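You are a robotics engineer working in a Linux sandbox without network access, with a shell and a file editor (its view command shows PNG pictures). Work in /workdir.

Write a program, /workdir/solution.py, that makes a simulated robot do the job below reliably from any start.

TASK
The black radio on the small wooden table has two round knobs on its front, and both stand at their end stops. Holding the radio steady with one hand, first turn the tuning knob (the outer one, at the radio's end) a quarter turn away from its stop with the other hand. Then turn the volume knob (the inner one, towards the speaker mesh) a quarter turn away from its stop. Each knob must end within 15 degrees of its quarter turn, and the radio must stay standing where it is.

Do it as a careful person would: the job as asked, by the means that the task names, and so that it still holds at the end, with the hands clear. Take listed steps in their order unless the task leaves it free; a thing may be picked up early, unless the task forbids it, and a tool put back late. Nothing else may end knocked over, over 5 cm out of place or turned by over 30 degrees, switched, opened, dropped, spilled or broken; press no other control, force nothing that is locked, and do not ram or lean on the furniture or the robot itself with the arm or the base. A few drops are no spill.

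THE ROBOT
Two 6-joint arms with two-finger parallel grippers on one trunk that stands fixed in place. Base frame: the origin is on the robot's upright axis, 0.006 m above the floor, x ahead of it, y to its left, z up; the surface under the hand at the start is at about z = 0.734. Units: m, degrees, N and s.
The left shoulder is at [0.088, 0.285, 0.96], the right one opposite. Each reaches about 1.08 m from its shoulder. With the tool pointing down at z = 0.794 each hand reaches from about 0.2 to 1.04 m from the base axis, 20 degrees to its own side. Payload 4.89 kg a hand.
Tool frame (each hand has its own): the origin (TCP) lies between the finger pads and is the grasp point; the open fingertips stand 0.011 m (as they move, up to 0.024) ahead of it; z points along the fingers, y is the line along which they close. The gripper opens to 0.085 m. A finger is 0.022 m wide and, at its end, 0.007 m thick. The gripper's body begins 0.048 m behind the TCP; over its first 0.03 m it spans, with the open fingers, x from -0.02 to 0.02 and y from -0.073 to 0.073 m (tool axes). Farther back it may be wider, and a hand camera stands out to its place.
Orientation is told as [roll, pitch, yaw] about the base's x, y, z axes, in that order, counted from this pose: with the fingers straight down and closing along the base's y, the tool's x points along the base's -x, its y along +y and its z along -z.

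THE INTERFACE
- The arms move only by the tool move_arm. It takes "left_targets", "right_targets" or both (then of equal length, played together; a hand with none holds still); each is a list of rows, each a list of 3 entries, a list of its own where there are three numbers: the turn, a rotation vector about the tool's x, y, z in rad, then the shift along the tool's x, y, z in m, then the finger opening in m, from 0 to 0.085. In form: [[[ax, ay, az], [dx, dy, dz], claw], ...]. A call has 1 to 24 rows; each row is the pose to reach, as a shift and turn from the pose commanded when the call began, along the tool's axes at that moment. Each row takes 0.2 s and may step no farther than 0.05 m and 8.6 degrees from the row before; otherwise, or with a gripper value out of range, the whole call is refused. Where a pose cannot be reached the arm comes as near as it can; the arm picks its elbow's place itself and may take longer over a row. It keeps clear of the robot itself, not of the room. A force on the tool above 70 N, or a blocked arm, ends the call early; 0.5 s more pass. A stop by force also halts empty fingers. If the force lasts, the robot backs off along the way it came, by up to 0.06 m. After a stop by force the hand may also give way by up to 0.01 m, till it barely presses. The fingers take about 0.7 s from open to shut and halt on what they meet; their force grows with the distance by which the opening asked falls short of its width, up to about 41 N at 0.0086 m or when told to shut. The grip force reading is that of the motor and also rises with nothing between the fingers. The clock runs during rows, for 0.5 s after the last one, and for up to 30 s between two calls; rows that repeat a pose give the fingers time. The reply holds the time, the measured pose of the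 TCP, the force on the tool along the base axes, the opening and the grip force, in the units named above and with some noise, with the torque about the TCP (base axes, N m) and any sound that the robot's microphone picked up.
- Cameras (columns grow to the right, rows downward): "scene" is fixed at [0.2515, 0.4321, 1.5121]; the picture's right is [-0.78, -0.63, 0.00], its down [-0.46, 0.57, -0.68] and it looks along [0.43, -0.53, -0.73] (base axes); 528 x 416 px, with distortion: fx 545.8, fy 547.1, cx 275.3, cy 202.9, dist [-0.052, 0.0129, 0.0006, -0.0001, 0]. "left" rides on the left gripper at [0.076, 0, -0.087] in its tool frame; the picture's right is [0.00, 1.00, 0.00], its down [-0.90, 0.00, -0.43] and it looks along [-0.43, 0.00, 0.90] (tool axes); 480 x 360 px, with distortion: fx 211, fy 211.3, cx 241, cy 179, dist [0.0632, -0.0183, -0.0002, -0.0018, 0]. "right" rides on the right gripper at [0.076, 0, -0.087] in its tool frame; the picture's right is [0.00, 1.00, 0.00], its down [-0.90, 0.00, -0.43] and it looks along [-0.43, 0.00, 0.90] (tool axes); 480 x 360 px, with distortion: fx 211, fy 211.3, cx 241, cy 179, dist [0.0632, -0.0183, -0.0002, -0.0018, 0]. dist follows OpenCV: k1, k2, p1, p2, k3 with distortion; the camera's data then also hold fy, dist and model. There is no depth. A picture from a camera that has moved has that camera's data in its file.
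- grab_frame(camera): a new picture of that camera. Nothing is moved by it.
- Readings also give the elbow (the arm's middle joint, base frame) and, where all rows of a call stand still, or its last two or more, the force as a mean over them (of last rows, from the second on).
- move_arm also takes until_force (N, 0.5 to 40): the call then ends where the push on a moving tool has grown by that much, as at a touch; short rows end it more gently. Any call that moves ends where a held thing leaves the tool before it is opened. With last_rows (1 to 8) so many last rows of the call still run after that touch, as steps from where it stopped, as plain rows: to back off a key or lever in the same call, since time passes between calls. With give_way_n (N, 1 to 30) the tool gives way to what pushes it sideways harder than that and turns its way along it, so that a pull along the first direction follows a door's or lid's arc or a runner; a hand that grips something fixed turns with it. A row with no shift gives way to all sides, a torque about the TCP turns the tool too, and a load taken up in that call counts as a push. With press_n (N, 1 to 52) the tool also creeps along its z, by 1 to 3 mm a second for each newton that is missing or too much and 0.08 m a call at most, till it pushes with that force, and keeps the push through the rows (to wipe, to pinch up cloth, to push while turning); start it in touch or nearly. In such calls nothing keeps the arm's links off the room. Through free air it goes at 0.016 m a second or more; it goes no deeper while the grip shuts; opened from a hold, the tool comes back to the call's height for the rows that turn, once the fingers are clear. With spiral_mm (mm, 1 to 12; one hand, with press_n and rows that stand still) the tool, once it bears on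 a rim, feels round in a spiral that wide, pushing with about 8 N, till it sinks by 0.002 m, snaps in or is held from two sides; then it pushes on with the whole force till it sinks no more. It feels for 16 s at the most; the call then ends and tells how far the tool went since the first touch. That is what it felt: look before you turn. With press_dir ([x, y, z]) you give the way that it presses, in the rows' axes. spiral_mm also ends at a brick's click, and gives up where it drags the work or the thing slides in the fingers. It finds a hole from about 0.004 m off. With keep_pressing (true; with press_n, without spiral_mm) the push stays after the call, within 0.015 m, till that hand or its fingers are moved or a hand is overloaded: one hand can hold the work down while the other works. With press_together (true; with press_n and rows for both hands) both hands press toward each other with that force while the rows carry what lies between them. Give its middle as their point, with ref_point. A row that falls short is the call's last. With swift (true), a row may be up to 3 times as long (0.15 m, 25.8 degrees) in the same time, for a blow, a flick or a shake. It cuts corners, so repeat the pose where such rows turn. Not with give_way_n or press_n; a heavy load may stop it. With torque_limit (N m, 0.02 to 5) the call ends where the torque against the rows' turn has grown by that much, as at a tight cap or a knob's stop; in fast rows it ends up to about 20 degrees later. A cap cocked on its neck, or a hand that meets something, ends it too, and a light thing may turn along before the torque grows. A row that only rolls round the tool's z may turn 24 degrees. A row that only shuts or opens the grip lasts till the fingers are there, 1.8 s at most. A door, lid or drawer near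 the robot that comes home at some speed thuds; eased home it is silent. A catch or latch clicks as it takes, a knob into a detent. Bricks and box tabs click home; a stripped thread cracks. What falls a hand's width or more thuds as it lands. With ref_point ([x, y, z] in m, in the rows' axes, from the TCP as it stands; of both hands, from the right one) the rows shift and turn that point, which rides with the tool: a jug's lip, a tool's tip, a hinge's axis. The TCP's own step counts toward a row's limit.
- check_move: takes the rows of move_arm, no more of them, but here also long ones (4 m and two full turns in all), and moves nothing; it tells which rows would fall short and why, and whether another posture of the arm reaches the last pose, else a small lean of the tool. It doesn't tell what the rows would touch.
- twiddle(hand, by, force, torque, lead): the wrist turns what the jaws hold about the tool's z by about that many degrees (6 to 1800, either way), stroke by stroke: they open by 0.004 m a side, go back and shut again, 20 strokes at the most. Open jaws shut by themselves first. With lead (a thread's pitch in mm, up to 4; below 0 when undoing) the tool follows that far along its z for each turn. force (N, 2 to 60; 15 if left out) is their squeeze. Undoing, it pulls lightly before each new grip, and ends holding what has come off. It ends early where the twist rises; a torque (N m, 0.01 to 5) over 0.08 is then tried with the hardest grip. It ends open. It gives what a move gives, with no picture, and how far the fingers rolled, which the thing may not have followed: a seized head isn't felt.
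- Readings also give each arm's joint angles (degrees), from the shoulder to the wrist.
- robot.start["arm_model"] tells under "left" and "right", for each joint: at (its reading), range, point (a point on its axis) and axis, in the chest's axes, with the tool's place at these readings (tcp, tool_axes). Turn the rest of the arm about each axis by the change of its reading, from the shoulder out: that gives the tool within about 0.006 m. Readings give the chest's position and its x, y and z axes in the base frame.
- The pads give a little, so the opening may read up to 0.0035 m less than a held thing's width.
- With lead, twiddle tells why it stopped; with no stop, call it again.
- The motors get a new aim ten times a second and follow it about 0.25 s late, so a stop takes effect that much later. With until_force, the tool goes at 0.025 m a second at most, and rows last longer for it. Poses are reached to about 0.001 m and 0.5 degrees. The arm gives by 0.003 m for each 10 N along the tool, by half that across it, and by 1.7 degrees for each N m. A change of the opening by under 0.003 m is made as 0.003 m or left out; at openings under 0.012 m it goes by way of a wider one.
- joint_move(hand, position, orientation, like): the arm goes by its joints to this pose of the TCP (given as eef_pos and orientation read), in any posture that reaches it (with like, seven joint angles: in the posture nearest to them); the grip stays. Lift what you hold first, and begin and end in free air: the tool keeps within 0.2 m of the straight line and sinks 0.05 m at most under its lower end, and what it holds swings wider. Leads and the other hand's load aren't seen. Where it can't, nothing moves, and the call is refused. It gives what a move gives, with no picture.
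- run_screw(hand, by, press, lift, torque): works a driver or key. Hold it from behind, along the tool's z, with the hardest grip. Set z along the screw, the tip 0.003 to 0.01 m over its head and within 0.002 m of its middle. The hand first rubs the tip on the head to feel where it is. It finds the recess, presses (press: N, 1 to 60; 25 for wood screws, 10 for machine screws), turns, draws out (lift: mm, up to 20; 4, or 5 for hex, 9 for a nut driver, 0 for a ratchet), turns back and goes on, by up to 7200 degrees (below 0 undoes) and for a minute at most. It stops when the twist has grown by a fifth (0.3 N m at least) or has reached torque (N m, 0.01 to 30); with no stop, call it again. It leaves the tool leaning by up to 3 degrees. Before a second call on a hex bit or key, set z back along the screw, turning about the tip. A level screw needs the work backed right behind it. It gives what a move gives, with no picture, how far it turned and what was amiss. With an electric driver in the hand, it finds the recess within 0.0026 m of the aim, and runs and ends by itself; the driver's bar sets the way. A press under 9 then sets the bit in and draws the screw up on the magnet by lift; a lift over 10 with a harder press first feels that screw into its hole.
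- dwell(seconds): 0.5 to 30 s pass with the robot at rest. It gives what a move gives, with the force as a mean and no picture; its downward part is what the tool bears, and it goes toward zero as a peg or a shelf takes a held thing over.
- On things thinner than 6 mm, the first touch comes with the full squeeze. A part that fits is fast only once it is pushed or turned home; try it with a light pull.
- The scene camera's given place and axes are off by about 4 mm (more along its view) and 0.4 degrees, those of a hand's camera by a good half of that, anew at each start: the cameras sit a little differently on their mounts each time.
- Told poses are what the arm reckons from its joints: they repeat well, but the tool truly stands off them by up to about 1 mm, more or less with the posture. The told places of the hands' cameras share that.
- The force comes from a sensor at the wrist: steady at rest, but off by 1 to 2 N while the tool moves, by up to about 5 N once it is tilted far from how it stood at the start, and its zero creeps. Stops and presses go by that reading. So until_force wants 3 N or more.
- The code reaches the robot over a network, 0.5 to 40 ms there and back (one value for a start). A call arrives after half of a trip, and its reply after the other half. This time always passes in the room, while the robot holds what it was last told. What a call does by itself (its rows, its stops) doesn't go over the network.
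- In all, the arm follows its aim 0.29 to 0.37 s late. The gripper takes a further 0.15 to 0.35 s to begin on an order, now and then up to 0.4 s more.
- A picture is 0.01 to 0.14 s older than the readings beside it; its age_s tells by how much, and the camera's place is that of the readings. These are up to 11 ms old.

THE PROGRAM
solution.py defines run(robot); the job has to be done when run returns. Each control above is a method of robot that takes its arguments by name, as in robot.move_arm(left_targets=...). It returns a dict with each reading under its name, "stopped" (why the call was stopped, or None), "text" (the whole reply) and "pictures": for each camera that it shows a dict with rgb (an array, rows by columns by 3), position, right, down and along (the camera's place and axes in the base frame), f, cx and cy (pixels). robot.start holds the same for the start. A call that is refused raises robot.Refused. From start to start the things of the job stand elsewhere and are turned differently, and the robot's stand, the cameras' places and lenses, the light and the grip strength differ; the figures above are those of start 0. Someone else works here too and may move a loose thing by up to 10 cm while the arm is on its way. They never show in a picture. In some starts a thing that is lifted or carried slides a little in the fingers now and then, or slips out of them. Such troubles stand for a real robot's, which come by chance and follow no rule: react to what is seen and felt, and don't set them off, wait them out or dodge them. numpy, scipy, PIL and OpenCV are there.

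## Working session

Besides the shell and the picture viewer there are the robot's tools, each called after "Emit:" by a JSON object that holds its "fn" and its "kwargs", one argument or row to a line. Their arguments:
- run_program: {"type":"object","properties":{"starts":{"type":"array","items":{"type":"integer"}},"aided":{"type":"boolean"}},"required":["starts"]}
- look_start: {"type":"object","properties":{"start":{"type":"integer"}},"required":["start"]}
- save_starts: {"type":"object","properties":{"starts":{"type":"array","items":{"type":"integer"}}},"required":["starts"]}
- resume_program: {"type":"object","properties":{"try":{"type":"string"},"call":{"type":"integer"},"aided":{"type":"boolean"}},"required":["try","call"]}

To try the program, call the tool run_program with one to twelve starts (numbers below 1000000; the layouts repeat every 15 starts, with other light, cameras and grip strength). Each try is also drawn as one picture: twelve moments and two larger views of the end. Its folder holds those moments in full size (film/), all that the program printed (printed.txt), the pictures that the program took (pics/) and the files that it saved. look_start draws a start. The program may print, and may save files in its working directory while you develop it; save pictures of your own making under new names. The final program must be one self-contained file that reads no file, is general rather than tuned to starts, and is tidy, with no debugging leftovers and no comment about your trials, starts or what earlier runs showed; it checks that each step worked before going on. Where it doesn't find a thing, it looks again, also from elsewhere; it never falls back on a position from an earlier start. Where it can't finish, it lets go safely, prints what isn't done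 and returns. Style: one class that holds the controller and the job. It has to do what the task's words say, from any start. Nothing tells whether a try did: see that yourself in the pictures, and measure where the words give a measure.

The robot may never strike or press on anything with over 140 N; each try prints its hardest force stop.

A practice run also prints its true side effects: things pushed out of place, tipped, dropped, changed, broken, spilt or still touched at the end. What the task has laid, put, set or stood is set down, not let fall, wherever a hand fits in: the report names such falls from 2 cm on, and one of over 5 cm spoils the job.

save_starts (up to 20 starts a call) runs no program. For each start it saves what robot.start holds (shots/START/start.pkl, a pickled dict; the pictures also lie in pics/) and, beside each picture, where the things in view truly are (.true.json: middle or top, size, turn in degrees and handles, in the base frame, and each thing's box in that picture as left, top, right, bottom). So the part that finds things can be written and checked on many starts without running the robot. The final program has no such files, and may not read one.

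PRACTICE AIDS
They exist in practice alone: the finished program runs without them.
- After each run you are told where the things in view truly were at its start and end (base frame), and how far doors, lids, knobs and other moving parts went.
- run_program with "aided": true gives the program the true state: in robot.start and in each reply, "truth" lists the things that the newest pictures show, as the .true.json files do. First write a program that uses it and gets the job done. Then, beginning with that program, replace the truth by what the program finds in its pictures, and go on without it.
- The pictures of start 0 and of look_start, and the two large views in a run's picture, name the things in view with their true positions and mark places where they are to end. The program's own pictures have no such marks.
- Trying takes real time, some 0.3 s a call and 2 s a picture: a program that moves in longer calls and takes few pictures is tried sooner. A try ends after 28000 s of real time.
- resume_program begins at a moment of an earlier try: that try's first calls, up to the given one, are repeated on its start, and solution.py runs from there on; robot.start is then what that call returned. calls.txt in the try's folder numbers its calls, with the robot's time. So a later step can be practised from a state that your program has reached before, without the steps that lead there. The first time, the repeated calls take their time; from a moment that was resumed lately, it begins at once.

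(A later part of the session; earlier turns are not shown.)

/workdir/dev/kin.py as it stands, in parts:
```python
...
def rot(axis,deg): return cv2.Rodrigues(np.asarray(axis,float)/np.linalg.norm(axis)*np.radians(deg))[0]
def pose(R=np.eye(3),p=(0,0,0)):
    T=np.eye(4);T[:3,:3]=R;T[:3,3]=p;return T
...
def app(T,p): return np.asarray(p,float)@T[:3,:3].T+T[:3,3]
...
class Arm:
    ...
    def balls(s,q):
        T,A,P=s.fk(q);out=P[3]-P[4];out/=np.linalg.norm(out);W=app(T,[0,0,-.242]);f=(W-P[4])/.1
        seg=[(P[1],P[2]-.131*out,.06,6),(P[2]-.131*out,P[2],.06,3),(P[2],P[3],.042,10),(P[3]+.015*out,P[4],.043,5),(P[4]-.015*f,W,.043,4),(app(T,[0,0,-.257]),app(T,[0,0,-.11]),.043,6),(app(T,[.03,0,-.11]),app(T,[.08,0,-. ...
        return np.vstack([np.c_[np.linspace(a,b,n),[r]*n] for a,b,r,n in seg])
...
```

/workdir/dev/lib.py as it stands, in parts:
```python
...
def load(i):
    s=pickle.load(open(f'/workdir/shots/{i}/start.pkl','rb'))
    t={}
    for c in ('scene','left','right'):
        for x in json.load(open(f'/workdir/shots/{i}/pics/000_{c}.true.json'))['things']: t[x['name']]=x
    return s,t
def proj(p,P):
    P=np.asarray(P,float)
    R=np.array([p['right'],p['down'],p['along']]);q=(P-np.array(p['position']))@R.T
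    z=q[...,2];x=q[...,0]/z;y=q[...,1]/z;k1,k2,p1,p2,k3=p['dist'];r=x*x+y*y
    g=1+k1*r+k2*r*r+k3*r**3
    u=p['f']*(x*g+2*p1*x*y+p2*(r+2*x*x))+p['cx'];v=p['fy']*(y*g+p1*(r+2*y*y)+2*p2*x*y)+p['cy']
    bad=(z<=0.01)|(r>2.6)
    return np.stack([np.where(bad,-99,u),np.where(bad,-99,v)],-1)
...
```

View /workdir/t.png

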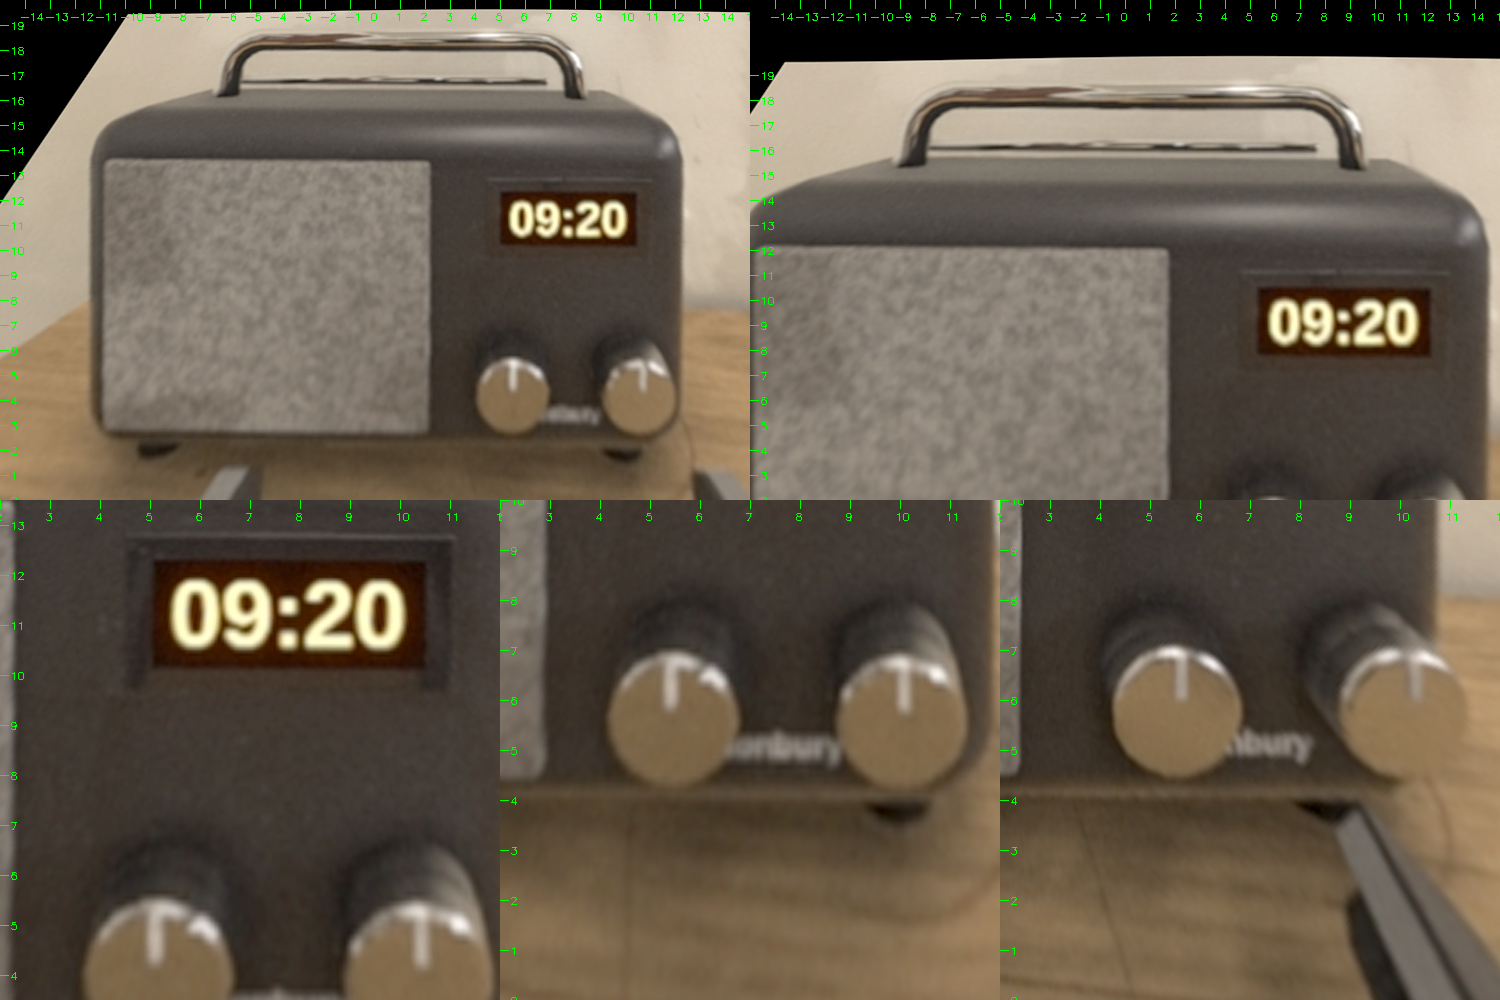

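```bash
cd /workdir/dev; cat > ba.py <<'E'
from kin import *
from scipy.optimize import least_squares
from scipy.ndimage import gaussian_filter1d
import glob
def model(m):
    x0,x1,z0,z1,yl,yr,yb,yt,kv,kt,kz,ky,kr=m;P=[];N=[];G=[]
    for z in np.linspace(.035,.128,12): P+=[[x0,yl,z],[x1,yr,z]];N+=[-X,X];G+=[0,1]
    for x in np.linspace(-.102,.012,14): P+=[[x,yb,z0],[x,yt,z1]];N+=[-Z,Z];G+=[2,3]
    for j,k in enumerate((kv,kt)):
        for a in np.radians(np.arange(60,301,20)):
            n=np.array([np.sin(a),0,np.cos(a)]);P.append([k,ky,kz]+kr*n);N.append(n);G.append(4+j)
    return np.array(P),np.array(N),np.array(G)
def cam(p,c):
    R=np.array([p['right'],p['down'],p['along']]).T;R2=R@cv2.Rodrigues(c[3:6])[0]
    return dict(p,position=p['position']+R@c[:3],right=R2[:,0],down=R2[:,1],along=R2[:,2])
def TRf(r): return pose(rot(Z,np.degrees(r[3])),r[:3])
def measure(p,TR,P,N,G,rng):
    uv=proj(p,app(TR,P));T=np.cross(N,Y);t=proj(p,app(TR,P+.001*T))-uv;o=proj(p,app(TR,P+.001*N))-uv
    n=t[:,::-1]*[1,-1];n/=np.linalg.norm(n,axis=1)[:,None]+1e-9;n*=np.sign((n*o).sum(1))[:,None]
    s=np.arange(-rng-3,rng+3.01,.25);w=np.where(G<4,3,1.)
    g=uv[:,None,None]+s[None,:,None,None]*n[:,None,None]+np.linspace(-1,1,5)[None,None,:,None]*(t*w[:,None])[:,None,None]
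    g=g.reshape(len(P),-1,2).astype(np.float32)
    v=cv2.remap(p['rgb'].astype(np.float32).mean(2),g[...,0],g[...,1],cv2.INTER_CUBIC).reshape(len(P),len(s),5).mean(2)
    d=-gaussian_filter1d(v,3,order=1,axis=1)*4;k=d[:,12:-12].argmax(1)+12;i=np.arange(len(P))
    a,b,c=d[i,k-1],d[i,k],d[i,k+1];ok=(b>a)&(b>c)&(b>4)&(uv[:,0]>8)&(uv[:,0]<472)&(uv[:,1]>8)&(uv[:,1]<197)
    off=s[k]+.25*.5*(a-c)/(a-2*b+c-1e-9)
    return uv+off[:,None]*n,n,ok
runs=[]
for f in sorted(glob.glob('../runs/005*/log.pkl')):
    log=pickle.load(open(f,'rb'));t={x['name']:x for x in log[0]['truth']};r=t['radio']
    runs.append(([l['pictures']['left'] for l in log if 'left' in l['pictures']],np.array([*r['centre'][:2],r['foot_top_z'][0],np.radians(r['yaw'])]),t))
m0=np.array([-.110,.020,.027,.136,-.044,-.044,-.044,-.044,.052,.0988,.0558,-.060,.013])
x=np.concatenate([m0]+[np.r_[r[1],np.zeros(7)] for r in runs])
sig=np.array([1,1,1,1,.002,.002,.002,.002,.0001,.0001,.0001,.0001,1])
for rng in (7,4,2.5,2):
    P,N,G=model(x[:13]);obs=[[measure(cam(p,x[17+11*j:]),TRf(x[13+11*j:]),P,N,G,rng) for p in r[0]] for j,r in enumerate(runs)]
    def res(x,split=False):
        P=model(x[:13])[0];out=[]
        for j,r in enumerate(runs):
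            W=app(TRf(x[13+11*j:]),P);c=x[17+11*j:24+11*j]
            for p,(uv,n,ok) in zip(r[0],obs[j]): out.append((((proj(cam(p,c),W)-uv)*n).sum(1)+c[6])[ok])
        return out if split else np.concatenate(out+[(x[:13]-m0)/sig*.3])
    x=least_squares(res,x,loss='soft_l1',f_scale=.3,x_scale='jac').x
np.set_printoptions(suppress=True,linewidth=160)
print((x[:13]*1000).round(2))
for j,r in enumerate(runs):
    v=x[13+11*j:24+11*j];print('pose err',((v[:3]-r[1][:3])*1000).round(1),np.degrees(v[3]).round(2),'cam',(v[4:7]*1000).round(1),np.degrees(v[7:10]).round(2),v[10].round(2))
    print(app(TRf(v),[[.0988,-.0515,.0558],[.052,-.0515,.0558]]).round(4),r[2]['radio tuning knob']['centre'],r[2]['radio volume knob']['centre'])
print([(len(e),round(float(np.median(abs(e))),2)) for e in res(x,True)])
E
time python3 ba.py
```

```text
[-111.89   19.37   27.6   137.26  -46.13  -45.65  -45.55  -45.41   51.89   98.91   55.8   -59.99   13.14]
pose err [ 0.8 -1.6  0.3] -152.37 cam [-0.1  1.6  1.5] [ 0.03  0.36 -0.15] 0.07
[[0.6233 0.0082 0.7891]
 [0.6648 0.0299 0.7891]] [0.623, 0.01, 0.789] [0.664, 0.032, 0.789]
pose err [ 1.4 -2.7  0.9] -128.97 cam [-1.5 -2.9 -2.7] [-0.21  0.18 -0.28] 0.18
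[[ 0.7872 -0.0321  0.7997]
 [ 0.8166  0.0043  0.7997]] [0.785, -0.03, 0.799] [0.815, 0.007, 0.799]
[(78, 0.08), (78, 0.09), (46, 0.1), (60, 0.1), (61, 0.1), (44, 0.22), (32, 0.08), (11, 0.12), (36, 0.12), (30, 0.12), (37, 0.13), (64, 0.13), (47, 0.15), (18, 0.03), (78, 0.16), (78, 0.08), (44, 0.13), (62, 0.18), (63, 0.17), (30, 0.37), (32, 0.19), (10, 0.24), (32, 0.12), (29, 0.23), (36, 0.14), (62, 0.16), (53, 0.11), (18, 0.17)]
real	0m1.880s
user	0m3.222s
sys	0m0.056s
```

```bash
cd /workdir/dev; cat > ov.py <<'E'
from kin import *
from PIL import Image
T=[]
for i,box in [(7,(30,10,270,250)),(13,(60,20,300,260)),(12,(20,130,260,370)),(17,(280,0,460,180)),(9,(260,50,528,318)),(8,(60,0,300,240))]:
    s,t=load(i);p=s['pictures']['scene'];k=500/(box[2]-box[0])
    im=cv2.resize(p['rgb'][box[1]:box[3],box[0]:box[2]],(500,500),interpolation=cv2.INTER_CUBIC)
    for h,A in (('left',L),('right',R)):
        B=A.balls(np.array(s[h+'_joint angles'])[J])[9:]
        for b in B:
            uv=(proj(p,b[:3])-box[:2])*k;z=(b[:3]-p['position'])@p['along']
            if z>.1:cv2.circle(im,tuple(int(v) for v in uv),int(k*p['f']*b[3]/z),(255,0,0),1)
    T.append(im)
Image.fromarray(np.vstack([np.hstack(T[:3]),np.hstack(T[3:])])).save('../t.png')
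E
python3 ov.py
```

```text
(no output)
```

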